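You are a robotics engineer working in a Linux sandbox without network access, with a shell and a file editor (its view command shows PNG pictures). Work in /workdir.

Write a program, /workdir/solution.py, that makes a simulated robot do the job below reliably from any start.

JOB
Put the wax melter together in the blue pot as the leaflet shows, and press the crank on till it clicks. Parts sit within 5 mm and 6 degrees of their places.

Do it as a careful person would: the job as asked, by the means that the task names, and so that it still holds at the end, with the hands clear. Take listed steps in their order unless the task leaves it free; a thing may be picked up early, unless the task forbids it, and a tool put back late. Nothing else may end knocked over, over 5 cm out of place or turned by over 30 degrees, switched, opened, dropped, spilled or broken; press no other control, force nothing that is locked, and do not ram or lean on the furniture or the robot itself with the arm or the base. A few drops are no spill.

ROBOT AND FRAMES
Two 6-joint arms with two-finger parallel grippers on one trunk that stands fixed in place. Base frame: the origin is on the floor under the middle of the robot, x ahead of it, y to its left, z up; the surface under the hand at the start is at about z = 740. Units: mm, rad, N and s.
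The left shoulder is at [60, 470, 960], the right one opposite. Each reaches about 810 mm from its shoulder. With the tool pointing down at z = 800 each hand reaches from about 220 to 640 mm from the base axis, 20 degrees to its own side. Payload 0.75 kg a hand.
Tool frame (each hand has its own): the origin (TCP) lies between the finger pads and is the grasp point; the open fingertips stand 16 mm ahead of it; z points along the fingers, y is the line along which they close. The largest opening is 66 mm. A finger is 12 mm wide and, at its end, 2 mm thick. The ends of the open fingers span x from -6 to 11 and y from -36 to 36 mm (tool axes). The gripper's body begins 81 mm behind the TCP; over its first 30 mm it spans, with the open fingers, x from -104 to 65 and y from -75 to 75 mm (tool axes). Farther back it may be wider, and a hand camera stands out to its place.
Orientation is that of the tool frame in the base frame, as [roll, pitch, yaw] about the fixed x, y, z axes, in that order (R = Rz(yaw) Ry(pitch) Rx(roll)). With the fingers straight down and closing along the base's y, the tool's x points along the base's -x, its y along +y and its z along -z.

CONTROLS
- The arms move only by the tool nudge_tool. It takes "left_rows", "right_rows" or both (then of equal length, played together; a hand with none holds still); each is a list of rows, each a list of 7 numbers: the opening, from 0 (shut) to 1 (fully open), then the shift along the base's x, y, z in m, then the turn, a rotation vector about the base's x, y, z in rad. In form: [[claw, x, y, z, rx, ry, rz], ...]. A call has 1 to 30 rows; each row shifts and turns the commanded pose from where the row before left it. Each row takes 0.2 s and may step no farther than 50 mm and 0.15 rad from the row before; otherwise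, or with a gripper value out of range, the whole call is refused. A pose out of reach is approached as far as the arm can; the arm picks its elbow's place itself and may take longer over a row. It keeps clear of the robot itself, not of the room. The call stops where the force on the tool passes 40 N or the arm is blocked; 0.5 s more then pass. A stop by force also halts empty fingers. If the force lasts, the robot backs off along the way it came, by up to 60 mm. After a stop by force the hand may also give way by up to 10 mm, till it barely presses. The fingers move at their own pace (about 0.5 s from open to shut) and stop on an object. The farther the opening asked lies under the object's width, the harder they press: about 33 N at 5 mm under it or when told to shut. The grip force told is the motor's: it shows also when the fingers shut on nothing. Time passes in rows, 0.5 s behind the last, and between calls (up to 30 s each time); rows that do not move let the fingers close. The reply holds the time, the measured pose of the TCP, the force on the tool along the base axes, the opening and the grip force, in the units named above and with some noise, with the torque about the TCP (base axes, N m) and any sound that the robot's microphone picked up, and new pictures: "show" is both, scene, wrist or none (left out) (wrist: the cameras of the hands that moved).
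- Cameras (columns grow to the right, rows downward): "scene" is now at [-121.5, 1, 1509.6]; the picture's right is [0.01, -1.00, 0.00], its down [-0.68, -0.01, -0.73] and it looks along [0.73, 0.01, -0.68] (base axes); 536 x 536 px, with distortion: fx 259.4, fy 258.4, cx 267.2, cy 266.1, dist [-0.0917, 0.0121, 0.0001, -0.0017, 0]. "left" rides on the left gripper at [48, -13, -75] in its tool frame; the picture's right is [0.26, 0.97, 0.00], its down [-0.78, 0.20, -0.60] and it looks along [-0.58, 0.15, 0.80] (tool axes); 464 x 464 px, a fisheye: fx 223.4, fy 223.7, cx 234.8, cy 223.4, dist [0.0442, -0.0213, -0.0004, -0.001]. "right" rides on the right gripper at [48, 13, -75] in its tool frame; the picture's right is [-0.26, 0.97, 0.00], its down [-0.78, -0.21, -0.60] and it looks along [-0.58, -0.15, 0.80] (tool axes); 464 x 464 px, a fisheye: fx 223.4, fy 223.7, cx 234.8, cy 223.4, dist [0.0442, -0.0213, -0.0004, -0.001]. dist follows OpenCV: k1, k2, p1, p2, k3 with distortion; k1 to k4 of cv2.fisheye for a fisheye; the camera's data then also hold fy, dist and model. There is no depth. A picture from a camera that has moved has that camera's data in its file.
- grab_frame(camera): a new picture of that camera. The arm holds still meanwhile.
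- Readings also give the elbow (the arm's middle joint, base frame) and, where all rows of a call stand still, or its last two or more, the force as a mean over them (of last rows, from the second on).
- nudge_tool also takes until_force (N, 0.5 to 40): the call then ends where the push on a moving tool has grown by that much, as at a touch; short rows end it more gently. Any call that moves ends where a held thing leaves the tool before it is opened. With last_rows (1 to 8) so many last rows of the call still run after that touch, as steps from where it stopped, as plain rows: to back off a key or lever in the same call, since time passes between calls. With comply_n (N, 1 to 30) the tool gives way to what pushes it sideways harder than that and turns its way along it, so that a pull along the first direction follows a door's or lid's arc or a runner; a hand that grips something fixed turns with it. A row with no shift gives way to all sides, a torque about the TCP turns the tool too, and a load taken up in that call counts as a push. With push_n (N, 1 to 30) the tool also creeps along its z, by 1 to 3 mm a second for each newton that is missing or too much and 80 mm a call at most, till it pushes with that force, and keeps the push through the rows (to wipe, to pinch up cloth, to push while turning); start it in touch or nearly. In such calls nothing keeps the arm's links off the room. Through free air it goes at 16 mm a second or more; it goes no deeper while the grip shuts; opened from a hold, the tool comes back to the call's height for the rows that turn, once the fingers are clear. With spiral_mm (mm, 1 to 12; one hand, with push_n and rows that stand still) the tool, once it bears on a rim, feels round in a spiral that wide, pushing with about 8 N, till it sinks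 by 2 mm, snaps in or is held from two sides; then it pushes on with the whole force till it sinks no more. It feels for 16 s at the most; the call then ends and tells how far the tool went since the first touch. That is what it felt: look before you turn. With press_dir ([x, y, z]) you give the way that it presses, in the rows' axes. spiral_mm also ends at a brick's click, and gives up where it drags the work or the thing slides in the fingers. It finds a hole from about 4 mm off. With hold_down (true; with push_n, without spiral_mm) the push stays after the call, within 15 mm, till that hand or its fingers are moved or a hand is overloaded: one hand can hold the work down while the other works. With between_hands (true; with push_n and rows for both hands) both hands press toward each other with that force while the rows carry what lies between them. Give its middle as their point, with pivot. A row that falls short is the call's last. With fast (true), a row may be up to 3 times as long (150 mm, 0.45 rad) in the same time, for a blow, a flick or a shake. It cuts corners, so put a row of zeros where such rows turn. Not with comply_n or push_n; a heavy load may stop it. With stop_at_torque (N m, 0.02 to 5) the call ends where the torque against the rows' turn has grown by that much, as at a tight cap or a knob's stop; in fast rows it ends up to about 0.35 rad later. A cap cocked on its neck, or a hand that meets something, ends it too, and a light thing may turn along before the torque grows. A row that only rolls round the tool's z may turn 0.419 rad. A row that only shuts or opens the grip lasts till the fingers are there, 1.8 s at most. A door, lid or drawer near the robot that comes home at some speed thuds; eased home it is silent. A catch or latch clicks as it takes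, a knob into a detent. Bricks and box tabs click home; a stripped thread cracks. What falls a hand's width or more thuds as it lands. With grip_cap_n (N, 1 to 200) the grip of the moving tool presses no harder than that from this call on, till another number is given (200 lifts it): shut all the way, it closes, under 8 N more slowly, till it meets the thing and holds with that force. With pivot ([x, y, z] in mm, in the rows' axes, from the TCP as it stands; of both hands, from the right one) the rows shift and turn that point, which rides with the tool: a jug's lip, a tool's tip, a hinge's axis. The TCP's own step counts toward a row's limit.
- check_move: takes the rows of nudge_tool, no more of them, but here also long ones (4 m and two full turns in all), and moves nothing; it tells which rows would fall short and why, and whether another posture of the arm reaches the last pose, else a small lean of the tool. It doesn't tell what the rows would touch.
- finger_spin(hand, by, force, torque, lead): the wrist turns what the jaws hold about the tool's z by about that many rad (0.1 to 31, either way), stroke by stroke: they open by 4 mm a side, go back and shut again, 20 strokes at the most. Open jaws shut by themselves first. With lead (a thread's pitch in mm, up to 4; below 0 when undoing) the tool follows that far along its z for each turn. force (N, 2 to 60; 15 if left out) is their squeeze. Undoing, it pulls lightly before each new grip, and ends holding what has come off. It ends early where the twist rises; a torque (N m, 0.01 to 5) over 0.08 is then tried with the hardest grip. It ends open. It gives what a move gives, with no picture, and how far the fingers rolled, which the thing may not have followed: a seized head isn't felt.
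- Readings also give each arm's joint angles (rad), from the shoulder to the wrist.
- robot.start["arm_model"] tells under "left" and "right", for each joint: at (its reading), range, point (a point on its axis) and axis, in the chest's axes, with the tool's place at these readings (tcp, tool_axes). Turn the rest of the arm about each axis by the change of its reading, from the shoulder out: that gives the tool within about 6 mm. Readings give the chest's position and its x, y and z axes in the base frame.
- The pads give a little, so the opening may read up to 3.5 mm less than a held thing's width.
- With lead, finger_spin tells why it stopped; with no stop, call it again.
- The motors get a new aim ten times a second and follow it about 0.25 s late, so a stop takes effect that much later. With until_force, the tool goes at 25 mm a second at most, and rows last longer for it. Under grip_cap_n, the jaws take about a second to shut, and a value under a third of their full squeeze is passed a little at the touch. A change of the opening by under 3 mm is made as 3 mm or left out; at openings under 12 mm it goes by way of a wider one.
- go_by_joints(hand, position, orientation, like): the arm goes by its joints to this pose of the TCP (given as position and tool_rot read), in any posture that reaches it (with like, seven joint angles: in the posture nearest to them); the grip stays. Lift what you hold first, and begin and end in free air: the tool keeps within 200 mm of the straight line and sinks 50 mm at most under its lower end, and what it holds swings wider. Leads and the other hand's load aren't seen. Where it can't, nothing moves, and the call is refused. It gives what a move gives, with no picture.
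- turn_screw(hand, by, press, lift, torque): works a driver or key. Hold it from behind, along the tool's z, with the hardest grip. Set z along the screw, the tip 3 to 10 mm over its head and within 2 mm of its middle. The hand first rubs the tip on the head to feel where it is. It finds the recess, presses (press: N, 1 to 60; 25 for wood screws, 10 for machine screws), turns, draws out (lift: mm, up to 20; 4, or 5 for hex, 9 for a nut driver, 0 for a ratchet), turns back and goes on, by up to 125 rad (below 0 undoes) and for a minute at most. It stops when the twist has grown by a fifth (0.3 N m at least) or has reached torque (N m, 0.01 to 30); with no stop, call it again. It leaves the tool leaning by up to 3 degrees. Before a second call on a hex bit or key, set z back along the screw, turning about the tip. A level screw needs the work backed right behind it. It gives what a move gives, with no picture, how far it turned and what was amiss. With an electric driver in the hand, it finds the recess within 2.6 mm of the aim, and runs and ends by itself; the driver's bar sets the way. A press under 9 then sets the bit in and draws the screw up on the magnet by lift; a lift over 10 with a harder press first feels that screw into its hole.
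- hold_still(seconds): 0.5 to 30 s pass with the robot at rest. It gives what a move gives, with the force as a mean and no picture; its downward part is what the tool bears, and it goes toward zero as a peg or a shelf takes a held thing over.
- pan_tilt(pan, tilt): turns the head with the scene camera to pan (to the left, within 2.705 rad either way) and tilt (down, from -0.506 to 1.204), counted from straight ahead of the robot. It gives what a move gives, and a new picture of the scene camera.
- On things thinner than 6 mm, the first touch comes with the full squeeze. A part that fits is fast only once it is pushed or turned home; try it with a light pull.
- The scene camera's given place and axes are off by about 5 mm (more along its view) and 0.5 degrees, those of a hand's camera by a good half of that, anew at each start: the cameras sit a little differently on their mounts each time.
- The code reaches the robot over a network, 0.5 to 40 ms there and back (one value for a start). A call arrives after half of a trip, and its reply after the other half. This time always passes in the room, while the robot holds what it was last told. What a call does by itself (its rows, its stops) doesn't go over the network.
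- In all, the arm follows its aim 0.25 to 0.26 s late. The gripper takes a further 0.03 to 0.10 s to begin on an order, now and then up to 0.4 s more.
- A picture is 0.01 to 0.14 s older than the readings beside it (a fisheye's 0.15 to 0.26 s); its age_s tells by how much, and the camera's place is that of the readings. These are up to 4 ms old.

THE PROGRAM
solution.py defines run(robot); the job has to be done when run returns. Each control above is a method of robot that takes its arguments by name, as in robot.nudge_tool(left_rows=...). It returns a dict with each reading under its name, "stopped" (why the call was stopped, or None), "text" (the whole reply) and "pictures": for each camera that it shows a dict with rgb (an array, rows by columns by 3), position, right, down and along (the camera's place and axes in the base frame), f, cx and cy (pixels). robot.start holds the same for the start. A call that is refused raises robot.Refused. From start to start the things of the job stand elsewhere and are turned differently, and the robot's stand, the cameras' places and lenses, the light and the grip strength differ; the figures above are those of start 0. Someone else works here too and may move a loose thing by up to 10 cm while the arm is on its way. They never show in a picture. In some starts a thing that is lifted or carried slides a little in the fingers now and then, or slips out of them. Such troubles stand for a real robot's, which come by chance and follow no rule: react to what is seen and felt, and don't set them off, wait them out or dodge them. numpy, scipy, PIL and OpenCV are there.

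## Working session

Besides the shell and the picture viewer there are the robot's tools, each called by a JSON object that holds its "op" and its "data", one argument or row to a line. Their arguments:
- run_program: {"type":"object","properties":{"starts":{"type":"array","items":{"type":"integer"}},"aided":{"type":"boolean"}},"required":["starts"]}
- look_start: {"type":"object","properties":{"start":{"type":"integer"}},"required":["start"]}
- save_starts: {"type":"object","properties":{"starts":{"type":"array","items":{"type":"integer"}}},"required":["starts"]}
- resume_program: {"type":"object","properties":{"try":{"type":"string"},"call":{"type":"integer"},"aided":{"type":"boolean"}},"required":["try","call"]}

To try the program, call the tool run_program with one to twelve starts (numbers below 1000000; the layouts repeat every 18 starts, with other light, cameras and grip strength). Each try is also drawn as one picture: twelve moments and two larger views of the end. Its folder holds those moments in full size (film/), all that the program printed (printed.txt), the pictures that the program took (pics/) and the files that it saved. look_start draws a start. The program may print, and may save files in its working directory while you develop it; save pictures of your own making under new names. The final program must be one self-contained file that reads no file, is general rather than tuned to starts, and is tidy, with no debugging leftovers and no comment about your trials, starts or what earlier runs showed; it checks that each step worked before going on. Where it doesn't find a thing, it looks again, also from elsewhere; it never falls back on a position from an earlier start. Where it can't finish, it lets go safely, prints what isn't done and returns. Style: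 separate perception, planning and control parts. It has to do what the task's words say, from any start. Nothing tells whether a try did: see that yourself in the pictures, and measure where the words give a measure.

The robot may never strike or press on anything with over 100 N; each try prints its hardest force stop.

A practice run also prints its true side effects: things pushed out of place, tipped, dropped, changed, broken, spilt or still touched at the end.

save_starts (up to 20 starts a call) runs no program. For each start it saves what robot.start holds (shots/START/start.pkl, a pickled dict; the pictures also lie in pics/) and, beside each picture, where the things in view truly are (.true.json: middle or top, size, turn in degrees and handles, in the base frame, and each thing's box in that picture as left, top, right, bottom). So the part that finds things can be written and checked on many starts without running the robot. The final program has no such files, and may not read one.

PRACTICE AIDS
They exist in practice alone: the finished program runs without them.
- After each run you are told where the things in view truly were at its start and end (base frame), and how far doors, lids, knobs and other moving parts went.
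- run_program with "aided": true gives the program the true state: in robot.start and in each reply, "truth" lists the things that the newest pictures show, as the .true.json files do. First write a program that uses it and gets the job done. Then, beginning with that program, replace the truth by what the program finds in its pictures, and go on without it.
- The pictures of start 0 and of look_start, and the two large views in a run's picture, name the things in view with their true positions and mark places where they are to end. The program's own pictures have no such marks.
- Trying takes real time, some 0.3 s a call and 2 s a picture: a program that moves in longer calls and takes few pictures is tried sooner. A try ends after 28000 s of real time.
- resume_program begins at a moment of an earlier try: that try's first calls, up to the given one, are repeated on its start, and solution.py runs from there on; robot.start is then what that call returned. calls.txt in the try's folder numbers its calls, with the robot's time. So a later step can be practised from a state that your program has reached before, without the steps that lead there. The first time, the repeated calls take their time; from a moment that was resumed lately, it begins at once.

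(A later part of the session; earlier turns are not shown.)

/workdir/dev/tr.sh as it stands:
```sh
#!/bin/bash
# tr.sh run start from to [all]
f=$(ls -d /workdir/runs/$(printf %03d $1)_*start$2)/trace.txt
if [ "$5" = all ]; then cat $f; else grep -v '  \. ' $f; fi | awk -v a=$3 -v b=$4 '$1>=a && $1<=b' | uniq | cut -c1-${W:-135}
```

```bash
cd /workdir && cat src/a_geometry.py src/f_planning.py src/g_control.py src/z_run.py
```

```text
"""Put the wax melter together in the blue pot.

The file has five parts: geometry, the shapes of the things, perception,
control and planning.  Lengths are in mm, angles in rad, and a pose is a 4 x 4
matrix in the base frame unless something else is said.
"""
import collections
import contextlib
import functools
import itertools
import math

import cv2
import numpy as np
from scipy.spatial import ConvexHull, cKDTree
from scipy.spatial.transform import Rotation

# =============================================================================
# Geometry
# =============================================================================

DEG = math.pi / 180
TABLE_Z = 740.0
TRAY_Z = TABLE_Z + 4.0
SIDE = {"left": 1.0, "right": -1.0}
SHOULDER = {hand: np.array([60.0, 470.0 * s, 960.0]) for hand, s in SIDE.items()}
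ELBOW_OFFSET, UPPER_ARM, FOREARM, HAND_LENGTH = 59.5, 300.0, 300.0, 199.75
MIDDLE_POSTURE = np.array([0.5, 0.3, 1.4, 0.0, 1.4, 0.0])
FULL_OPENING = 66.0


def shift(x=0.0, y=0.0, z=0.0):
    return np.array([[1, 0, 0, x], [0, 1, 0, y], [0, 0, 1, z], [0, 0, 0, 1.0]])


def turn_x(angle):
    c, s = math.cos(angle), math.sin(angle)
    return np.array([[1, 0, 0, 0], [0, c, -s, 0], [0, s, c, 0], [0, 0, 0, 1.0]])


def turn_y(angle):
    c, s = math.cos(angle), math.sin(angle)
    return np.array([[c, 0, s, 0], [0, 1, 0, 0], [-s, 0, c, 0], [0, 0, 0, 1.0]])


def turn_z(angle):
    c, s = math.cos(angle), math.sin(angle)
    return np.array([[c, -s, 0, 0], [s, c, 0, 0], [0, 0, 1, 0], [0, 0, 0, 1.0]])


def pose_of(position, axes):
    pose = np.eye(4)
    pose[:3, :3], pose[:3, 3] = axes, position
    return pose


def motion(six):
    """The pose for a shift and a rotation vector."""
    return pose_of(six[:3], cv2.Rodrigues(np.array(six[3:], float))[0])


def inverse(pose):
    return pose_of(-pose[:3, 3] @ pose[:3, :3], pose[:3, :3].T)


def apply(pose, points):
    return np.asarray(points, float) @ pose[:3, :3].T + pose[:3, 3]


def difference(start, end):
    """The shift and rotation vector, in base axes, from one pose to another."""
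    turn = Rotation.from_matrix(end[:3, :3] @ start[:3, :3].T).as_rotvec()
    return np.concatenate([end[:3, 3] - start[:3, 3], turn])


def displaced(pose, six):
    """The pose shifted, and turned about its own origin, in base axes."""
    return pose_of(pose[:3, 3] + six[:3], motion(six)[:3, :3] @ pose[:3, :3])


def spun(pose, angle):
    return displaced(pose, np.array([0, 0, 0, 0, 0, angle]))


def raised(pose, height):
    return shift(z=height) @ pose


def at_height(pose, z):
    return raised(pose, z - pose[2, 3])


def length(vectors):
    return np.linalg.norm(vectors, axis=-1)


def unit(vectors):
    return vectors / (length(vectors)[..., None] + 1e-12)


def wrapped(angle, period=2 * math.pi):
    return (angle + period / 2) % period - period / 2


def bearing(vector):
    return math.atan2(vector[1], vector[0])


def yaw_of(pose):
    return bearing(pose[:2, 0])


def tilt_of(pose):
    return math.acos(np.clip(pose[2, 2], -1, 1))


def is_lying(pose):
    return tilt_of(pose) > 0.5


def upright(pose):
    return shift(*pose[:3, 3]) @ turn_z(yaw_of(pose))


def tool_pose(position, heading, lean=0.0):
    """Fingers down, the camera looking along heading, the tips leant that way."""
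    return shift(*position) @ turn_z(heading) @ turn_y(math.pi - lean)


def outward(hand, point):
    """The bearing of a point from a shoulder."""
    return bearing(np.asarray(point[:2]) - SHOULDER[hand][:2])


def forward_kinematics(hand, q):
    s = -SIDE[hand]
    return (shift(*SHOULDER[hand]) @ turn_z(s * q[0]) @ turn_y(q[1])
            @ shift(ELBOW_OFFSET, 0, UPPER_ARM) @ turn_y(q[2]) @ shift(z=FOREARM)
            @ turn_z(s * q[3]) @ turn_y(q[4]) @ turn_z(s * q[5]) @ shift(z=HAND_LENGTH))


def inverse_kinematics(hand, pose):
    """Joint angles with the elbow up and the wrist bent down; None out of reach."""
    wrist = pose[:3, 3] - HAND_LENGTH * pose[:3, 2] - SHOULDER[hand]
    upper, kink = math.hypot(ELBOW_OFFSET, UPPER_ARM), math.atan2(ELBOW_OFFSET, UPPER_ARM)
    cosine = (wrist @ wrist - upper ** 2 - FOREARM ** 2) / (2 * upper * FOREARM)
    if abs(cosine) > 1.002:
        return None
    bend, waist = math.acos(np.clip(cosine, -1, 1)), bearing(wrist)
    shoulder = (math.atan2(length(wrist[:2]), wrist[2]) - kink
                - math.atan2(FOREARM * math.sin(bend), upper + FOREARM * math.cos(bend)))
    m = (turn_z(waist) @ turn_y(shoulder + bend + kink)).T @ pose
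    s = -SIDE[hand]
    return np.array([s * waist, shoulder, bend + kink, s * math.atan2(m[1, 2], m[0, 2]),
                     math.acos(np.clip(m[2, 2], -1, 1)), s * math.atan2(m[2, 1], -m[2, 0])])


# =============================================================================
# Planning
# =============================================================================


class Trouble(Exception):
    """A step cannot go on as planned."""


# The parts in their order, and the way in of each: the points, each on an
# earlier part, at which it enters something narrow, and last its seat.
FITTINGS = {
    "trivet": [("pot", (0, 0, z)) for z in (POT_HEIGHT, 5)],
    "wax pot": [("pot", (0, 0, z)) for z in (POT_HEIGHT, 26, 20)],
    "stirrer": [("wax pot", (0, 0, z)) for z in (29, 4)],
    "lid": [("stirrer", (0, 0, 136))] + [("wax pot", (0, 0, z)) for z in (105.5, 95, 88)],
    "strainer": [("lid", (0, PORT_Y, z)) for z in (LID_TOP, -8.6)],
    "stopper": [("strainer", (0, 0, z)) for z in (32, 23.6)],
    "thermometer": [("lid", (0, BOSS_Y, z)) for z in (23.4, -35.3)],
    "crank": [("lid", (0, 0, z)) for z in (58, 48)],
}
# The height of each part that is pressed home, and the forces to try.
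PRESSES = {"stopper": (22, (8, 13)), "crank": (21.2, (10, 16, 21, 26, 30, 33))}
ANY_TURN = ("wax pot", "strainer", "stopper")
WIDE = ("trivet", "wax pot", "lid")
SHOVE_GAP = 5.0
AROUND = np.arange(-180, 180, 22.5) * DEG
ALONG, ACROSS = (0, math.pi), (-math.pi / 2, math.pi / 2)
LEANS = np.array([0] + [s * a for a in (4, 8, 12, 17, 23, 30, 37, 42, 46, 50, 60, 75, 90) for s in (1, -1)]) * DEG


def seat_height(name):
    if name == "pot":
        return TABLE_Z
    base, point = FITTINGS[name][-1]
    return seat_height(base) + point[2]


def holds_at(width, points, headings, frame=shift()):
    """Poses of the pads on a thing, each with the thing's width between them."""
    return [(frame @ tool_pose(point, heading), width) for point in points for heading in headings]


def on_wall(radius, z, angles):
    return [hold for angle in angles for hold in holds_at(3, [(radius, 0, z)], ACROSS, turn_z(angle))]


HOLDS = {
    "pot": on_wall(73.8, 77, [a for a in AROUND if abs(a) > 0.7]),
    "trivet": holds_at(10, [(0, y, 7.5) for y in (0, -12, 12, -24, 24)], ACROSS),
    "wax pot": on_wall(59.1, 82, AROUND),
    "stirrer": holds_at(8, [(0, 0, 120)], AROUND),
    "lid": holds_at(20, [(0, 0, 33)], AROUND),
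    "strainer": holds_at(40, [(0, 0, 27)], AROUND),
    "stopper": holds_at(14, [(0, 0, 19.7)], AROUND),
    "thermometer": holds_at(30, [(0, 0, 65)], AROUND),
    "crank": holds_at(20, [(0, 0, 11)], [a for a in AROUND if abs(math.sin(a)) < 0.6]),
}
LYING_HOLDS = {
    "strainer": holds_at(40, [(0, 0, 24)], AROUND[::2]),
    "stopper": holds_at(34, [(0, 0, 11)], ALONG) + holds_at(14, [(0, 0, 19.7)], ALONG),
    "crank": holds_at(16, [(KNOB_X, y, 25) for y in (-2, 2)], ACROSS)
    + [hold for s in (-1, 1) for hold in holds_at(9, [(-27, 5.2 * s, 0)], ALONG, turn_x(s * math.pi / 2))],
}

Transfer = collections.namedtuple("Transfer", "cost hand grasp width opening goal", defaults=[None] * 5)


def awkwardness(errors, pose):
    """A cost for the arm's posture at a pose; infinite where it cannot go."""
    q = errors.angles(pose)
    if q is None or q[1] > 1.19 or q[2] < 0.43 or abs(q[3]) > 1.7 or not 0.25 < q[4] < 2.13 or abs(q[5]) > 2.95:
        return math.inf
    return 8 * max(0.8 - q[2], 0) ** 2 + 0.05 * q[5] ** 2 + 5 * max(abs(q[5]) - 2.7, q[4] - 2.0, q[1] - 1.1, 0)


def within_reach(errors, pose):
    """The pose, leant outward as little as the arm needs to get there."""
    away = outward(errors.hand, pose[:3, 3])
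    for lean in np.arange(0, 70, 2) * DEG:
        leant = displaced(pose, np.array([0, 0, 0, math.sin(away), -math.cos(away), 0]) * lean)
        q = errors.angles(leant)
        if q is not None and q[2] > 0.43 and q[4] < 2.13:
            return leant
    raise Trouble(f"a place is out of the {errors.hand} arm's reach")


def viewpoint(errors, target, roll, lean, z):
    """A pose at height z whose camera looks at the target, or as near to it as it can."""
    hand, target = errors.hand, np.array(target, float)
    for _ in range(40):
        pose = tool_pose(target, outward(hand, target) - SIDE[hand] * roll, lean)
        sight = pose[:3, :3] @ (-0.55, 0.15 * SIDE[hand], 0.82)
        pose[:3, 3] += sight * (z - target[2]) / sight[2]
        if awkwardness(errors, pose) < math.inf:
            return pose
        away = target[:2] - SHOULDER[hand][:2]
        target[:2] += 15 * unit(away) * np.sign(400 - length(away))
    raise Trouble(f"the {hand} camera cannot be brought to bear")


@functools.lru_cache
def finger_sweep(way):
    """The room that a finger passes through as it opens by that way."""
    return [Convex(np.vstack([solid.corners, solid.corners + (0, way, 0)]), []) for solid in FINGER]


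class Obstacles:
    """The edges of the things that stand about, as points."""

    def __init__(self, things):
        eye = np.array([999.0, 0, 0])
        groups = [apply(thing.pose, np.vstack(solid.edges(eye))[:, :3])
                  for thing in things if not thing.holder for solid in thing.solids if solid.edges(eye)]
        self.points = np.vstack(groups)
        self.starts = np.cumsum([0] + [len(group) for group in groups[:-1]])

    def crowding(self, pose, width=0, opening=0):
        """A cost for how near the hand comes to them, and to the floor, as it closes at a pose."""
        points = apply(inverse(pose), self.points)
        folded = np.column_stack([points[:, 0], abs(points[:, 1]) - width / 2, points[:, 2]])
        gaps = np.min([solid.distances(points) for solid in HAND]
                      + [solid.distances(folded) for solid in finger_sweep((opening - width) / 2)], axis=0)
        floor = min(apply(pose, solid.corners)[:, 2].min() for solid in HAND) - TRAY_Z
        gaps = np.append(np.minimum.reduceat(gaps, self.starts), floor)
        tips = apply(pose, FINGER_BLADE)[:, 2].min() - TRAY_Z
        return (3 * np.clip(1 - gaps / 14, 0, None) ** 2 + 20 * (gaps < 0)).sum() + 0.3 * max(2.5 - tips, 0)

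    def clear_height(self, start, end, load=None):
        """The height of the tool at which the hand and its load pass over them between two poses."""
        way, points = end[:2, 3] - start[:2, 3], self.points[:, :2] - start[:2, 3]
        share = np.clip(points @ way / (way @ way + 1e-6), 0, 1)
        aside = length(points - share[:, None] * way) - 15 - 0.7 * length(way) * share * (1 - share)
        corners = np.vstack([HAND_CORNERS] + ([apply(load.pose, load.points[::5])] if load else []))
        corners = np.vstack([corners @ pose[:3, :3].T for pose in (start, end)])
        tops = [self.points[aside < radius, 2].max(initial=TRAY_Z) for radius in length(corners[:, :2])]
        return (tops - corners[:, 2]).max() + 18

    def room_at(self, point):
        return length(self.points[:, :2] - point[:2]).min()


def plan_transfer(errors, thing, goals, holds, lifts, obstacles):
    """The best grasp for bringing a thing to one of the goals.

    The arm has to reach it at both ends, and lifts[0] and lifts[1] above them.
    """
    def slant_and_cost(pose, lift):
        slant = math.pi - tilt_of(pose)
        return slant, max(awkwardness(errors, raised(pose, h)) for h in (0, lift)) if slant < 1 else math.inf

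    best = Transfer(20)
    for lean in LEANS:
        options = []
        for hold, width in holds:
            grasp = hold @ turn_y(-lean) @ shift(*-PAD)
            slant, cost = slant_and_cost(thing.pose @ grasp, lifts[0])
            cost += length(hold[:2, 3]) / 40
            for goal in goals if cost + 5 * slant < best.cost else ():
                slant_there, there = slant_and_cost(goal @ grasp, lifts[1])
                there += 5 * max(slant, slant_there) + length(goal[:2, 3] - thing.position[:2]) / 300
                options += [Transfer(cost + there + more, errors.hand, grasp, width, width + gap, goal)
                            for gap, more in ((20, 0), (10, 3))]
        for plan in sorted(options, key=lambda plan: plan.cost)[:600]:
            if plan.cost < best.cost:
                cost = plan.cost + sum(obstacles.crowding(pose @ plan.grasp, plan.width, plan.opening)
                                       for pose in (thing.pose, plan.goal))
                best = plan._replace(cost=cost) if cost < best.cost else best
    return best


def plan_shove(errors, pot, way, with_pot, without_pot):
    """A pose from which shut fingers can push the pot, as nearly straight from the shoulder as may be."""
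    options = []
    for aside, z, lean in itertools.product(range(-28, 29, 4), (28, 42, 56, 70), (25, 32, 40)):
        heading = outward(errors.hand, pot.position + way / 2) + aside * DEG
        pose = (shift(*pot.position) @ turn_z(heading) @ shift(-POT_RADIUS - SHOVE_GAP - 4, 0, z - 3)
                @ tool_pose((0, 0, 0), 0, lean * DEG) @ shift(*-FINGERTIP))
        cost = (aside / 10) ** 2 + z / 70 + with_pot.crowding(pose) + without_pot.crowding(shift(*way / 2) @ pose)
        options.append((cost + max(awkwardness(errors, p) for p in (pose, shift(*way) @ pose)), pose))
    cost, pose = min(options, key=lambda option: option[0])
    if cost > 20:
        raise Trouble(f"the {errors.hand} hand cannot get behind the pot")
    return pose


def floor_at(trays, point):
    """The height of the tray or the table under a point."""
    inside = (all(abs(apply(inverse(tray.pose), point)[:2]) < TRAY_HALF) for tray in trays)
    return TRAY_Z if any(inside) else TABLE_Z


def free_spots(trays, obstacles, near):
    """The roomiest places on the tray that is nearest to a point."""
    tray = min(trays, key=lambda tray: length(tray.position - near))
    spots = apply(at_height(tray.pose, TRAY_Z), grid((90, 30), (60, 30)))
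    return sorted(spots, key=obstacles.room_at, reverse=True)[:6]


def placings(thing, pose, spots):
    """Poses like this one, turned all ways, with the thing's middle over each of the spots."""
    centred = shift(*-apply(pose, thing.middle)[:2]) @ pose
    return [shift(*spot[:2]) @ turn_z(yaw) @ centred for spot in spots for yaw in AROUND[::2]]


def work_spot(pot, trays):
    """The place between the trays where both arms reach down into the pot best."""
    corners = np.vstack([apply(tray.pose, grid(*zip(TRAY_HALF, TRAY_HALF))) for tray in trays])
    sides = ConvexHull(corners[:, :2]).equations
    spots = pot.position + grid((300, 4), (200, 4))
    free = (spots[:, :2] @ sides[:, :2].T + sides[:, 2]).max(axis=1) < -50
    for tray in trays:
        free &= length(np.maximum(abs(apply(inverse(tray.pose), spots)[:, :2]) - TRAY_HALF, 0)) > 92
    if not free.any():
        raise Trouble("there is no room for the pot within reach")
    left, right = (length((spots - SHOULDER[hand])[:, :2]) for hand in ("left", "right"))
    cost = np.maximum(np.maximum(left - 20, right), 520) + 0.05 * length(spots - pot.position)
    return spots[np.where(free, cost, math.inf).argmin()]


# =============================================================================
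# Control
# =============================================================================

STIFFNESS = np.array([43.0, 265.0, 227.0, 10.0, 37.0, 10.0])  # N m per rad of lead
FINE_JOINTS = [1, 3, 4, 5]
STILL = np.zeros(6)


def lead_at(hand, q, side):
    """How far the command must lead each joint against its sag and, to a side, its friction."""
    lever = length((apply(forward_kinematics(hand, q), (0, 0, -100)) - SHOULDER[hand])[:2]) / 100
    sag = np.array([0, 4.5 - 4.9 * lever, -10, 0, 1, 0])
    friction = np.array([5, 2.8 * lever - 1.5, 8.5, 1.5, 2, 4])
    return (sag + side * friction) / 1000


def play(moves, **options):
    """Have one arm, or both at once, make its steps and come to rest; returns the last reply."""
    count = 1 + max(map(len, moves.values()))
    rows = {arm.hand + "_rows": [[arm.claw / FULL_OPENING, *map(float, step / (1000, 1000, 1000, 1, 1, 1))]
                                 for step in steps + [STILL] * (count - len(steps))]
            for arm, steps in moves.items()}
    for first in range(0, count, 30):
        reply = next(iter(moves)).robot.nudge_tool(**{k: v[first:first + 30] for k, v in rows.items()}, **options)
        for arm in moves:
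            arm.read(reply)
        if reply["stopped"]:
            raise Trouble(f"a move was stopped: {reply['stopped']}")
    return reply


class Arm:
    """One soft arm.  Poses given to it and read from it are true poses of the tool."""

    def __init__(self, robot, hand):
        self.robot, self.hand = robot, hand
        self.errors = ArmErrors(hand)
        self.clicked = False
        self.read(robot.start)
        self.claw = FULL_OPENING
        self.bias = np.zeros(6)
        self.command = self.q - np.array([0, 14, 6, 0, 1, 0]) / 1000

    def read(self, reply):
        axes = Rotation.from_euler("xyz", reply[self.hand + "_tool_rot"]).as_matrix()
        self.reading = pose_of(reply[self.hand + "_position"], axes)
        self.q = inverse_kinematics(self.hand, self.reading)
        self.opening = reply[self.hand + "_gripper_width"]
        self.clicked |= any(sound in reply.get("text", "") for sound in ("snap", "click"))
        if reply.get("stopped"):
            self.command = self.q + self.bias + lead_at(self.hand, self.q, 0)

    @property
    def tool(self):
        return self.errors.tool(self.q)

    def look(self):
        reply = play({self: []}, show="wrist")
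        return View(reply["pictures"][self.hand], self.errors, self.reading, self.opening)

    def grip(self, opening):
        opening = float(np.clip(opening, 0, FULL_OPENING))
        if opening != self.claw:
            self.claw = opening
            play({self: [STILL] * 2})

    def still_holds(self):
        play({self: [STILL] * 2})
        return self.opening > 0.8

    def angles(self, pose):
        return self.errors.angles(within_reach(self.errors, pose))

    def steps_along(self, path, extra=0.0):
        """The steps of the command that lead through joint angles, and the way that each joint last turns."""
        steps, last, side = [], self.q, np.zeros(6)
        for q in path:
            side = np.clip(side + (q - last) / 0.003, -1, 1)
            command = q + self.bias + lead_at(self.hand, q, side) + extra
            step = difference(*(forward_kinematics(self.hand, c) for c in (self.command, command)))
            count = int(max(length(step[:3]) / 48, length(step[3:]) / 0.145)) + 1
            steps += [step / count] * count
            last, self.command = q, command
        return steps, side

    def follow(self, path, free=True, extra=0.0):
        """Pass through joint angles; in free air, learn from where the joints come to rest."""
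        steps, side = self.steps_along(path, extra)
        play({self: steps})
        if free:
            error = (path[-1] - self.q) * (abs(side) == 1)
            self.bias = np.clip(self.bias + 0.8 * error - 0.55 * np.clip(error, -0.007, 0.007), -0.08, 0.08)

    def line(self, start, end, pace):
        """Joint angles along a straight line, about pace mm apart."""
        way = difference(start, end)
        count = int(max(length(way[:3]), 200 * length(way[3:])) / pace) + 1
        return [self.angles(displaced(start, way * (k + 1) / count)) for k in range(count)]

    def slide(self, pose, pace=15.0, free=True):
        """Move in a straight line, by pace mm a row."""
        self.follow(self.line(self.tool, pose, pace), free)

    def swing(self, pose, pace=0.12):
        """Move joint by joint, by pace rad a row, without dipping on the way."""
        first, last = self.q, self.angles(pose)
        count = int(np.max(abs(last - first) * (1.8, 1.5, 1, 1, 1, 1)) / pace) + 1
        heights = np.linspace(self.tool[2, 3], pose[2, 3], count + 1)
        path = []
        for q, z in zip(np.linspace(first, last, count + 1)[1:-1], heights[1:]):
            between = self.errors.tool(q)
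            path.append(q if between[2, 3] > z else self.angles(at_height(between, z)))
        self.follow(path + [last])

    def miss(self, pose, point):
        """From where a point of the tool frame is to where it would be at pose."""
        return apply(pose, point) - apply(self.tool, point)

    def creep(self, pose, point, free=True):
        """Close a small miss by shoulder and wrist, while friction keeps the other joints still."""
        rates = self.errors.jacobian(self.q, point)[np.ix_([0, 1, 2, 5], FINE_JOINTS)]
        wanted = np.append(self.miss(pose, point), difference(self.tool, pose)[5])
        weighted = rates.T * (1, 1, 1, 80 ** 2)
        q = self.q.copy()
        q[FINE_JOINTS] += np.linalg.solve(weighted @ rates + 400 * np.eye(4), weighted @ wanted)
        self.follow([q], free)

    def settle(self, pose, point=PAD, tolerance=1.0):
        """Bring a point of the tool frame to where it would be at pose."""
        self.slide(pose, 10)
        if length(self.miss(pose, point)) > 5:
            self.slide(pose)
        for _ in range(4):
            if length(self.miss(pose, point) * (1, 1, 0.4)) < tolerance:
                break
            self.creep(pose, point)

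    def sink(self, pose, point):
        """Go down to a pose by short moves, till something holds the hand up; returns the way left."""
        start = self.tool
        way = difference(start, pose)
        count = int(length(way[:3]) / 16) + 1
        for k in range(count):
            stage = displaced(start, way * (k + 1) / count)
            self.slide(stage, 6, free=False)
            if self.miss(stage, point)[2] < -7:
                break
        return -self.miss(pose, point)[2]

    def enter(self, pose, point):
        """Feel a held thing into the narrow place that it meets at pose; tells whether it is in."""
        if self.miss(pose, point)[2] < -26 and self.sink(raised(pose, 14), point) > 7:
            return False
        for _ in range(2):
            self.settle(raised(pose, 4), point)
            for depth in (1, 7, 8):
                self.creep(raised(pose, -depth), point, free=False)
                if self.miss(pose, point)[2] > 3.5:
                    return True
        return False

    def press(self, point, forces):
        """Bear down on a point of the tool frame with one force after the other, till something clicks."""
        q = self.q
        for force in forces:
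            torques = -force * self.errors.jacobian(self.q, point)[2] / 1000
            self.follow([q], False, torques / STIFFNESS + (0, 0.012, 0.007, 0, 0, 0))
            if self.clicked:
                break

    def back_off(self, opening, way=(0, 0, 40)):
        """Stop pressing, set the fingers and draw them away."""
        self.follow([self.q])
        self.grip(opening)
        self.slide(shift(*way) @ self.tool, 10)


def shove(starts, way):
    """Move both hands by the same way from their poses, each making up for what it lags behind."""
    count = int(length(way) / 20) + 1
    aims, lags = {arm: arm.tool for arm in starts}, dict.fromkeys(starts, np.zeros(3))
    for share in [*np.linspace(0, 1, count + 1), 1]:
        goals = {arm: shift(*share * way) @ pose for arm, pose in starts.items()}
        last, aims = aims, {arm: shift(*lags[arm]) @ goals[arm] for arm in starts}
        play({arm: arm.steps_along(arm.line(last[arm], aims[arm], 5))[0] for arm in starts})
        lags = {arm: 0.6 * (lags[arm] + arm.miss(goals[arm], PAD)) for arm in starts}
def run(robot):
    job = Job(robot)
    try:
        job.work()
    except (Trouble, robot.Refused) as trouble:
        missing = [name for name in FITTINGS if name not in job.built]
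        print(f"Stopped, as {trouble}.",
              "Not put in: " + ", ".join(missing) if missing else "All parts are in, but the pot is not back in its place.")
    with contextlib.suppress(Trouble):
        job.withdraw()
```

```bash
cd /workdir && W=170 dev/tr.sh 11 27 250 340; cat dev/debug.py
```

```text
258   see pot 0.57 (396.7,-14.0,739.4 y-88.3 t0.3) T[395.6,-17.0,740 y-88 t0]
258   see wax pot 0.37 (397.0,-15.3,759.4 y-88.9 t0.3) T[397.0,-19.0,760 y-89 t0]
258   see lid 0.76 (397.8,-15.7,847.3 y-88.3 t0.2) T[397.7,-19.0,848 y-89 t0]
258   see strainer 0.84 (432.8,-15.0,838.5 y24.3 t0.3) T[433.0,-19.0,839 y22 t0]
258   see strainer 0.84 (433.0,-14.9,838.1 y24.3 t0.4) T[433.0,-19.0,839 y22 t0]
258 CHECK strainer 0.0,0.4
258 PLAN stopper left cost 4.2 lean 12 q 0.40,0.39,2.13,-0.02,0.37,0.00 > 0.97,0.94,0.63,-0.13,1.36,0.58 goal (433.2,-15.0,861.7 y1.7 t0.0)
263   see stopper 0.75 (420.5,325.6,743.6 y1.0 t0.0) T[423.0,321.0,744 y-1 t0]
270 grip -> 12.2 30.9
275 held stopper 0.71 shift -0.1,-0.1,0.4 turn 0.7,0.8,-0.6 (429.3,-12.1,871.5 y1.9 t2.2) T[429.0,-16.0,872 y-1 t2]
275   see pot 0.49 (398.1,-13.8,739.6 y-88.2 t0.3) T[395.6,-17.0,740 y-88 t0]
275   see wax pot 0.00 (398.0,-14.9,759.6 y-88.9 t0.3) T[397.0,-19.0,760 y-89 t0]
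275   see lid 0.78 (398.7,-15.6,847.6 y-88.2 t0.3) T[397.7,-19.0,848 y-89 t0]
275   see strainer 0.40 (433.8,-14.7,839.0 y24.4 t0.3) T[433.0,-19.0,839 y22 t0]
284 enter True off 0.1,0.0,-4.1
285 PRINT ! ['stopped in row 3 (left hand): the force on the tool passed its limit at 40 N (the readings are from after the stop); the commanded pose is now the measured 
285 PRINT Trouble: a move was stopped: stopped in row 3 (left hand): the force on the tool passed its limit at 40 N (the readings are from after the stop); the commanded 
291 lowered stopper True off 2.3,-0.1,-0.8,-0.1,-0.5,0.4
294 PLAN stopper left cost 4.2 lean 12 q 0.40,0.40,2.13,-0.03,0.36,0.01 > 0.97,0.95,0.62,-0.13,1.36,0.58 goal (433.8,-14.8,862.6 y1.8 t0.0)
299   see stopper 0.76 (418.6,327.0,743.6 y1.4 t0.5) T[421.0,322.0,744 y-25 t0]
305 grip -> 12.5 30.6
310 held stopper 0.67 shift -0.1,-0.2,0.2 turn 0.3,1.5,-0.2 (430.6,-14.8,885.7 y1.8 t2.3) T[431.0,-19.0,886 y-25 t1]
310   see pot 0.46 (397.5,-12.0,739.4 y-89.3 t0.3) T[395.6,-17.0,740 y-88 t0]
310   see wax pot 0.00 (397.5,-13.2,759.5 y-89.9 t0.3) T[398.0,-17.0,760 y-90 t0]
310   see lid 0.79 (398.1,-14.3,847.5 y-89.2 t0.3) T[397.0,-18.0,848 y-90 t0]
310   see strainer 0.69 (431.6,-14.1,838.9 y23.3 t0.3) T[431.0,-18.0,839 y-23 t0]
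318 enter True off 2.0,-2.5,-4.1
319 lowered stopper True off 2.1,-2.2,3.2,-0.7,-0.2,-0.2
327   see pot 0.46 (396.5,-11.3,739.4 y-89.5 t0.6) T[395.6,-17.0,740 y-88 t0]
327   see wax pot 0.50 (397.7,-13.6,759.4 y-90.1 t0.6) T[398.0,-17.0,760 y-90 t0]
327   see lid 0.77 (398.5,-14.5,847.5 y-89.5 t0.6) T[398.0,-18.0,848 y-90 t0]
327   see stopper 0.35 (432.9,-14.3,862.2 y0.3 t0.6) T[434.0,-20.0,858 y-33 t26]
327   see stopper 0.45 (434.3,-16.0,862.9 y0.3 t0.6) T[434.0,-20.0,858 y-33 t26]
327   lean stopper (436.3,-21.8,866.6 y2.0 t26.1) T[434.0,-20.0,858 y-33 t26]
327 CHECK stopper 0.0,26.1
328 PLAN stopper right cost 1.1 lean 8 q 0.90,0.85,0.77,-0.06,1.41,0.51 > 0.90,0.85,0.77,-0.06,1.41,0.51 goal (432.0,-14.4,862.2 y2.0 t0.0)
332   see pot 0.53 (395.4,-11.1,740.4 y-89.6 t0.2) T[395.6,-17.0,740 y-88 t0]
332   see wax pot 0.45 (396.9,-13.6,760.5 y-90.4 t0.2) T[398.0,-17.0,760 y-90 t0]
332   see lid 0.77 (397.4,-14.3,848.6 y-89.8 t0.2) T[398.0,-18.0,848 y-90 t0]
332   see stopper 0.39 (431.4,-13.6,863.5 y1.7 t0.2) T[434.0,-20.0,858 y-33 t26]
333 grip -> 0.0 24.3


# ---- development tracing
import pickle, traceback, time, builtins
np.set_printoptions(precision=1, suppress=True, linewidth=220)
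LOG = []; SNAP = []; TRUTH = {}; TRACE = []
TN = {'pot':'water pot','lid':'melter lid','strainer':'wax strainer','thermometer':'dial thermometer','block':'stirrer block'}
def fv(v, d=1): return ','.join(f'{x:.{d}f}' for x in v)
def fp(p): return f'({fv(p[:3,3])} y{yaw_of(p)/DEG:.1f} t{tilt_of(p)/DEG:.1f})'
def ft(n):
    t = TRUTH.get(TN.get(n, n))
    if not t: return ''
    y = wrapped(t['yaw']+90,360); o = {'pot': 11, 'lid': 19, 'crank': -26}.get(n, 0) * (t['tilt'] < 30)
    return f" T[{t['centre'][0]-o*math.cos(y*DEG):.1f},{t['centre'][1]-o*math.sin(y*DEG):.1f},{t['foot_top_z'][0]:.0f} y{y:.0f} t{t['tilt']}]"
def say(*a): TRACE.append(' '.join(map(str, (len(LOG)-1, *a))))
def print(*a): say('PRINT', *a); builtins.print(len(LOG)-1, *a)
class Spy:
    def __init__(s, r): s.r = r; s.start = r.start; s.Refused = r.Refused; s.note('start', {}, r.start)
    def note(s, n, k, o):
        LOG.append((n, k, {**o, 'pictures': {c: {a: b for a, b in p.items() if a != 'rgb'} for c, p in o.get('pictures', {}).items()}}))
        if o.get('pictures'): TRUTH.update({t['name']: t for t in o.get('truth', [])})
        extra = [l for l in o.get('text', '').split('\n') if l and not l.startswith(('clock', 'left_', 'right_', 'chest', 'head pan', 'left joints', 'right joints', 'stops so far'))]
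        if extra and n == 'nudge_tool': print('!', extra)
    def __getattr__(s, n):
        def f(**k):
            o = getattr(s.r, n)(**k); s.note(n, k, o); return o
        return f
def wrap(cls, name, after=None, before=None):
    old = globals()[name] if cls is None else getattr(cls, name)
    def new(s, *a, **k):
        b = before(s, *a, **k) if before else None
        try: r = old(s, *a, **k)
        except Trouble:
            if name.startswith('measure'): after(s, None, *a, **k)
            raise
        if after: after(s, r, *a, **k)
        return r
    if cls is None: globals()[name] = new
    else: setattr(cls, name, new)
JOB = []
wrap(Job, '__init__', lambda s, r, *a: JOB.append(s))
def snap(views, tag):
    for v in views: SNAP.append((tag, v.call, v.hand, v.camera(), v.camera(v.hand), [(t.name, t.pose, t.holder) for t in JOB[0].everything()]))
def _look(s, v): v.call = len(LOG) - 1
wrap(Arm, 'look', _look)
def _follow(s, r, path, *a, **k):
    import sys
    who = [sys._getframe(i).f_code.co_name for i in range(2, 6)]; who = '<'.join([w for w in who if w != 'new'][:2])
    o = LOG[-1][2]
    say(f'   . {s.hand[0]} {who} at', fv(s.tool[:3,3]), 'e', fv(s.tool[:3,3]-s.errors.tool(path[-1])[:3,3]), 'eq', fv((s.q-path[-1])*1e3,0), 'bias', fv(s.bias*1e3,0), 'F', fv(o[s.hand+'_ft_force'],0), 'w', s.opening)
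wrap(Arm, 'follow', _follow)
wrap(Arm, 'grip', lambda s, r, o, **k: o < 1 and say('grip ->', s.opening, LOG[-1][2][s.hand+'_gripper_force']))
wrap(Arm, 'enter', lambda s, r, pose, point: say('enter', r, 'off', fv(-s.miss(pose, point))))
def see(views, t): say('  see', t.name, f'{likeness(views, t, JOB[0].everything()):.2f}', fp(t.pose) + ft(t.name))
def _stack(s, r, views):
    snap(views, 'stack')
    for t in s.stack():
        if t.name == s.built[-1] or t.name in ('pot', 'wax pot', 'lid'): see(views, t)
wrap(Job, 'measure_stack', _stack)
wrap(None, 'track', lambda views, r, t, o, *a: t in JOB[0].things.values() and (snap(views, 'track'), see(views, t)))
wrap(None, 'read_dial', lambda views, r, t: say('  dial', fp(views[0].tool @ t.pose if t.holder else t.pose) + ft(t.name)))
wrap(None, 'seek', lambda views, r, n, *a: say('  seek', n, f'{r[0]:.2f}', fp(r[1].pose) + ft(n)))
wrap(Job, 'search', lambda s, r, views, *a: snap(views, 'search'))
def _r0(view, t, o): t._before = t.pose
def _held(view, r, t, o):
    snap([view], 'held'); d = t.pose @ inverse(t._before)
    say('held', t.name, f'{r:.2f}', 'shift', fv(apply(d, PAD)-PAD), 'turn', fv(difference(t._before, t.pose)[3:]/DEG), fp(view.tool @ t.pose) + ft(t.name))
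wrap(None, 'track_held', _held, _r0)
wrap(Job, 'survey', lambda s, r: [say('found', n, fp(t.pose) + ft(n)) for n, t in s.things.items()] + [say(h, fv(a.errors.joints.value/DEG), fv(a.errors.flange.value[:3])) for h, a in s.arms.items()])
wrap(Job, 'arm_for', lambda s, r, p, t: say('PLAN', t.name, r.hand, f'cost {p.cost:.1f} lean {180-tilt_of(p.grasp)/DEG:.0f} q', fv(r.errors.angles(t.pose @ p.grasp), 2), '>', fv(r.errors.angles(p.goal @ p.grasp), 2), 'goal', fp(p.goal)))
wrap(Job, 'lower', lambda s, r, arm, t, way, *a, **k: (say if r else print)('lowered', t.name, r, 'off', fv(difference(way[-1], arm.tool @ t.pose) / (1,1,1,DEG,DEG,DEG))))
wrap(Job, 'check', lambda s, r, *a: say('CHECK', a[-1], fv(np.array(r)/DEG)))
wrap(None, 'track_lean', lambda views, r, t, *a: say('  lean', t.name, fp(t.pose) + ft(t.name)))
wrap(None, 'plan_shove', lambda e, r, pot, way, *a: say('SHOVE', e.hand, fp(r), 'q', fv(e.angles(r), 2), 'way', fv(way)))
def _play(moves, r, **k):
    if len(moves) > 1: say('   both', *[f"{a.hand[0]} {fv(apply(a.tool, FINGERTIP))} F {fv(r[a.hand+'_ft_force'],0)}" for a in moves])
wrap(None, 'play', _play)
_run = run
def run(robot):
    t0 = time.time()
    try: _run(Spy(robot))
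    except Exception: print(traceback.format_exc())
    print('clock', LOG[-1][2].get('clock'), 'cpu', round(time.process_time()), 'wall', round(time.time()-t0))
    pickle.dump((LOG, SNAP), open('log.pkl', 'wb'))
    pickle.dump({h: [u.value for u in a.errors.unknowns()] for h, a in JOB[0].arms.items()}, open('errors.pkl', 'wb'))
    open('trace.txt', 'w').write('\n'.join(TRACE) + '\n')
```

```bash
cd /workdir && cat src/c_shapes.py dev/zoom.py dev/rel.py dev/eng.py
```

```text
# Each shape stands on z = 0 about its own axis.  Once assembled, x of every
# part points to the pot's post, and the thermometer's needle along y.
POT_RADIUS, POT_HEIGHT, POST_X = 75.0, 85.0, 88.0
PORT_Y, BOSS_Y, KNOB_X = 34.0, -39.0, -54.0
BLOCK_HEIGHT, LID_TOP, DIAL_Z = 32.0, 11.4, 71.0
TRAY_HALF = (149.3, 124.7)
STALKED = ("stirrer", "thermometer")
BULKY = ("pot", "wax pot", "lid")

SHAPES = {
    "tray": [Rim(*TRAY_HALF, 25.5, 12.4)],
    "block": [box((-27.5, 27.5), (-85, 85), (0, BLOCK_HEIGHT), ()), Rim(27.6, 85.2, 5.5, BLOCK_HEIGHT)],
    "pot": [Turned([(0, 0), (74.9, 0), (POT_RADIUS, POT_HEIGHT), (73.4, POT_HEIGHT), (72, 5), (0, 5)]),
            Turned([(3.9, 73.7), (3.9, 130), (2.1, 135), (0, 135)], shift(POST_X), soft=(1,)),
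            box((75, 96.4), (-8.5, 8.5), (60, 73.7), (0, 1, 2))]
           + [rod((-19, s * 105.2, 69), (19, s * 105.2, 69), 3.6) for s in (-1, 1)]
           + [rod((x, s * 77, 69), (x, s * 98, 69), 3.6) for s in (-1, 1) for x in (-24.2, 24.2)],
    "trivet": [Turned([(69, 0), (69, 14.9), (65.9, 14.9), (65.9, 0)]),
               box((-4.8, 4.8), (-64, 64), (0, 13.6), (1, 3))],
    "wax pot": [Turned([(0, 0), (59.7, 0), (60, 58.6), (70.8, 58.6), (70.8, 59.6), (60, 59.6),
                        (60, 95), (58.3, 95), (57.1, 3), (0, 3)], soft=(2, 3)),
                Turned([(12.7, 3), (12.9, 29.1), (9.8, 29.1), (4.1, 24)])],
    "stirrer": [Turned([(0, 0), (3.9, 0), (3.9, 139), (2.9, 142), (0, 142)], soft=(2,)),
                box((-1.2, 1.2), (4, 47), (30, 45), (1, 2, 3)),
                box((-1.2, 1.2), (-47, -4), (30, 45), (0, 1, 3))],
    "lid": [Turned([(0, 0), (54, 0), (54, 9.4), (64, 9.4), (64, 11.4), (0, 11.4)], soft=(1, 2)),
            Turned([(9.9, 11.4), (9.9, 45.3), (4.6, 45.3), (4.6, 11.4)]),
            Turned([(16.2, 11.4), (16.2, 11.41)], shift(y=PORT_Y), soft=(0,)),
            Turned([(6.9, 11.4), (6.9, 23.4), (4.8, 23.4), (2.5, 20.5)], shift(y=BOSS_Y), soft=(3,)),
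            prism([(63, -14.2), (96, -14.2), (102, -8.2), (102, 8.2), (96, 14.2), (63, 14.2)], 9.4, 11.4, range(5)),
            Turned([(6, 11.4), (6, 11.41)], shift(POST_X), soft=(0,))],
    "strainer": [Turned([(0, 0), (12, 0), (15.8, 4), (15.8, 20), (20, 20), (20, 32), (15, 32),
                         (12.9, 29.8), (12.9, 2), (0, 2)])],
    "stopper": [Turned([(0, 0), (9.7, 0), (11.7, 9.7), (17, 9.7), (17, 12.4), (6.9, 12.4), (6.9, 22), (0, 22)])],
    "thermometer": [Turned([(0, 0), (1.8, 0), (1.8, 59), (15, 59), (15, 69.1), (14, DIAL_Z), (0, DIAL_Z)])],
    "crank": [Turned([(7.6, 9.4), (8.6, 29.6), (6.1, 36), (0, 36)], shift(KNOB_X), soft=(1,)),
              box((-61.6, -9), (-6.6, 6.6), (1, 9.4), (0, 2, 3)),
              Turned([(0, 10), (4, 10), (5.1, 0), (9.8, 0), (9.8, 18.8), (7.9, 21.2), (0, 21.2)])],
}


def ring(radius, z):
    return arc_samples(1.0, z)[::2, :3] * (radius, radius, 1)


# Points that show a known colour from any side.  The first set of each shape
# and its first solid are round about the place where it is sought.
PAINT = {
    "pot": [("blue", ring(66, 75))],
    "wax pot": [("grey", ring(50, 94))],
    "lid": [("grey", ring(56, 11.5)), ("grey", ring(9, 11.5) + (POST_X, 0, 0))],
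    "strainer": [("brass", ring(17, 31))],
    "stopper": [("red", ring(12, 11))],
    "thermometer": [("white", ring(9, 71))],
    "crank": [("red", ring(4, 23) + (KNOB_X, 0, 0)), ("grey", ring(5, 12))],
}

# The turn after which a shape's edges look the same again; 0 for round ones.
SYMMETRY = {"pot": 2 * math.pi, "trivet": math.pi, "wax pot": 0, "stirrer": math.pi, "lid": 2 * math.pi,
            "strainer": 0, "stopper": 0, "thermometer": 0, "crank": 2 * math.pi}


def toppled(name, degrees):
    """A round part tipped over so far, with its middle above the origin."""
    radii, heights = SHAPES[name][0].outline.T
    pose = turn_y(degrees * DEG) @ shift(z=-heights.max() / 2)
    return raised(pose, -apply(pose, np.column_stack([radii, 0 * radii, heights]))[:, 2].min())


# How each part may rest on a level surface or in the wooden block; first standing.
POSTURES = {
    "trivet": [shift()], "wax pot": [shift()], "lid": [shift()],
    "stirrer": [shift(z=5)], "thermometer": [shift(z=4.5)],
    "strainer": [shift(), toppled("strainer", 78), toppled("strainer", 180)],
    "stopper": [shift(), toppled("stopper", 44), toppled("stopper", 136)],
    "crank": [shift(-KNOB_X)] + [shift(z=9) @ turn_x(s * 88 * DEG) @ shift(-KNOB_X, 0, -23) for s in (-1, 1)],
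}

# One finger in the tool's frame, with the tip of its pad at y = 0.
FINGER_BLADE = np.array([(9.5, 0, 16), (-0.2, 0, 16), (9.5, 2.8, 16), (-0.2, 2.8, 16),
                         (-24, 6.6, -50), (20.6, 25.8, -39), (20.6, 5.4, -39), (-24, 25, -50)])
FINGER_ROOT = np.array([(x, y, z) for y in (6, 25.5) for x, z in
                        ((20.5, -39), (29, -48), (29.5, -54), (21, -72), (-18, -72), (-23, -50))])
FINGER = [Convex(FINGER_BLADE, []), Convex(FINGER_ROOT, [])]
PAD = np.array([4.7, 0.0, 11.0])
FINGERTIP = np.array([4.7, 0.0, 16.0])

# The rest of the hand: its body, the camera, the bracket opposite and the wrist.
HAND = [box((-35, 35), (-72, 72), (-125, -74)), box((30, 66), (-30, 30), (-110, -62)),
        box((-104, -30), (-30, 30), (-150, -81)), box((-40, 40), (-40, 40), (-230, -125))]
HAND_CORNERS = np.vstack([solid.corners for solid in HAND]
                         + [(FINGER_BLADE + (0, FULL_OPENING / 2, 0)) * (1, s, 1) for s in (-1, 1)])


# zoom.py run:start:call:name:x,y,z:halfmm ...   (no overlay; O=1 overlay)
from eng import *
ims=[]; size=int(os.environ.get('S',310)); cache={}
for a in sys.argv[1:]:
    n,s,c,name,p,half=a.split(':'); n=int(n); c=int(c)
    if (n,s) not in cache: cache[n,s]=runlog(n,s)
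    LOG,SNAP=cache[n,s]
    sn=[x for x in SNAP if x[1]<=c]; c=max(x[1] for x in sn); sn=[x for x in sn if x[1]==c][-1]
    v,T=snapview(n,s,LOG,sn); t=next(t for t in T if t.name.replace(' ','')==name)
    P=apply(v.seen_pose(t),eval(p)); px=v.pixels(P); h=float(half)/length(P)*223; z=size/2/h
    im=cv2.warpAffine(v.lens['rgb'][...,::-1],np.array([[z,0,-(px[0]-h)*z],[0,z,-(px[1]-h)*z]]),(size,size),flags=cv2.INTER_CUBIC)
    if os.environ.get('O'):
        for o in outlines_of([v],T,T):
            for q in (o.pixels-(px-h))*z: cv2.circle(im,(int(q[0]*16),int(q[1]*16)),14,(255,0,255),-1,cv2.LINE_AA,4)
    ims.append(lab(im,f'{s}:{c}'))
cv2.imwrite('/workdir/m1.png',mont(ims,min(len(ims),int(os.environ.get('C',5)))))
# true poses relative to the pot over time: rel.py run start [all]
from eng import *
def relative(LOG,c):
    T={}
    for i in range(c+1):
        if LOG[i][2]['pictures']:
            now={t['name']:t for t in LOG[i][2].get('truth',[])}
            if 'water pot' in now:
                for n in FITTINGS:
                    if TN[n] in now: T[n]=(i,inverse(true_pose(now['water pot']))@true_pose(now[TN[n]]),now[TN[n]]['tilt'])
    return T
def fmt(T,age=False):
    return ' | '.join(f"{n[:4]}{'@%d'%i if age else ''} {fv(p[:3,3]-(0,dict(strainer=PORT_Y,stopper=PORT_Y,thermometer=BOSS_Y).get(n,0),seat_height(n)-740),0)}"+('' if n in ANY_TURN else f" y{wrapped(yaw_of(p),SYMMETRY[n] or 6.2832)/DEG:.0f}")+(f' t{tl}' if tl>1 else '') for n in FITTINGS if n in T for i,p,tl in [T[n]] if length(p[:2,3])<60)
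if __name__=='__main__':
    LOG,SNAP=runlog(int(sys.argv[1]),sys.argv[2]); last=''
    for c,l in enumerate(LOG):
        if l[2]['pictures']:
            s=fmt({n:x for n,x in relative(LOG,c).items() if x[0]==c})
            if s!=last and c>int(sys.argv[3]): print(c,s)
            last=s
import glob,pickle,sys,time,os
for f in sorted(glob.glob('/workdir/src/[a-y]_*.py')): exec(compile(open(f).read(),f,'exec'))
from vz import load,mont,lab,gam
np.set_printoptions(precision=2,suppress=True,linewidth=200)
NAMES={'water pot':'pot','trivet':'trivet','wax pot':'wax pot','stirrer':'stirrer','melter lid':'lid','wax strainer':'strainer','stopper':'stopper','dial thermometer':'thermometer','crank':'crank','stirrer block':'block','lid tray':'tray','pot tray':'tray'}
def true_pose(t,side=1):
    n=NAMES[t['name']]; c=t['centre']; y=(t['yaw']+90)*DEG
    if n=='crank':
        if t['tilt']>45: return shift(*c)@turn_z(y)@turn_x(side*88*DEG)@shift(26,0,-18)
        return shift(*c)@turn_z(y)@shift(26,0,-18)
    return shift(c[0],c[1],t['foot_top_z'][0])@turn_z(y)@shift({'pot':-11,'lid':-19}.get(n,0))
def true_things(truth): return {t['name']:Thing(NAMES[t['name']],true_pose(t)) for t in truth if t['name'] in NAMES}
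def read_tool(o,h): return pose_of(o[h+'_position'],Rotation.from_euler('xyz',o[h+'_tool_rot']).as_matrix())
def mkview(o,h,E,pic=None):
    if h=='scene': return View(o['pictures'][h])
    return View((pic or o)['pictures'][h],E[h],read_tool(o,h),o[h+'_gripper_width'])
def draw(view,things,zoom=2,focus=None,size=None,fingers=False,others=()):
    ol=outlines_of([view],things,[*things,*others])+(outlines_of([view],view.fingers,[]) if fingers else [])
    im=gam(view.lens['rgb'][...,::-1]); x0=y0=0; n=im.shape[0]
    if focus is not None:
        P=np.vstack([o.pixels for o in ol if o.thing is focus] or [np.array([[0,0],[n,n]])]); c=(P.min(0)+P.max(0))/2; n=(P.max(0)-P.min(0)).max()+14; x0,y0=c-n/2
    if size: zoom=size/n
    N=size or int(n*zoom)
    im=cv2.warpAffine(im,np.array([[zoom,0,-x0*zoom],[0,zoom,-y0*zoom]],float),(N,N),flags=cv2.INTER_CUBIC)
    for o in ol:
        for p in (o.pixels-(x0,y0))*zoom: cv2.circle(im,(int(p[0]*16),int(p[1]*16)),14,(255,0,255),-1,cv2.LINE_AA,4)
    return im
def all_truth(L): return list({t['name']:t for o in L[::-1] for t in o.get('truth',[])}.values())
def rundir(n,s): return glob.glob(f'/workdir/runs/{n:03d}_*start{s}')[0]
def runlog(n,s): return pickle.load(open(rundir(n,s)+'/log.pkl','rb'))
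def with_rgb(n,s,LOG,i):
    o=dict(LOG[i][2]); o['pictures']={c:dict(p,rgb=cv2.imread(f'{rundir(n,s)}/pics/{i:03d}_{c}.png')[...,::-1].copy()) for c,p in o['pictures'].items()}; return o
def snapview(n,s,LOG,sn):
    tag,i,h,cam,mount,things=sn
    o=with_rgb(n,s,LOG,i); v=mkview(o,h,{h:ArmErrors(h)}); v.mount=mount; tool=cam@inverse(mount); v.errors.tool=lambda q:tool
    T=[]
    for name,pose,holder in things: t=Thing(name,pose); t.put(pose,holder=holder); T.append(t)
    return v,T
def with_rgb(n,s,LOG,i):
    nums=sorted({int(os.path.basename(f).split('_')[0]) for f in glob.glob(rundir(n,s)+'/pics/*.png')}); idx=[j for j,l in enumerate(LOG) if l[2]['pictures']]
    k=nums[idx.index(i)-len(idx)] if i in idx else 0
    o=dict(LOG[i][2]); o['pictures']={c:dict(p,rgb=cv2.imread(f'{rundir(n,s)}/pics/{k:03d}_{c}.png')[...,::-1].copy()) for c,p in o['pictures'].items()}; return o
def groups(n,s,tags=None):
    LOG,SNAP=runlog(n,s); out=[]; last=None
    for sn in SNAP:
        if tags and sn[0] not in tags: last=None; continue
        same=last is not None and last[0]==sn[0] and last[1]<sn[1] and len(last[5])==len(sn[5]) and all(np.allclose(a[1],b[1]) for a,b in zip(last[5],sn[5]))
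        if same: out[-1].append(sn)
        else: out.append([sn])
        last=sn
    return LOG,out
def group_views(n,s,LOG,g):
    V=[]
    for sn in g: v,T=snapview(n,s,LOG,sn); v.call=sn[1]; V.append(v)
    return V,T
TN={v:k for k,v in NAMES.items()}
def truth_at(LOG,c,name):
    for i in range(c,-1,-1):
        if LOG[i][2]['pictures']:
            for t in LOG[i][2].get('truth',[]):
                if t['name']==TN[name]: return t
def run_errors(n,s):
    D=pickle.load(open(rundir(n,s)+'/errors.pkl','rb')); E={h:ArmErrors(h) for h in SIDE}
    for h in SIDE:
        for u,v in zip(E[h].unknowns(),D[h]): u.value[:]=v
    return E
def fv(v, d=1): return ','.join(f'{x:.{d}f}' for x in v)
def fp(p): return f'({fv(p[:3,3])} y{yaw_of(p)/DEG:.1f} t{tilt_of(p)/DEG:.1f})'
```

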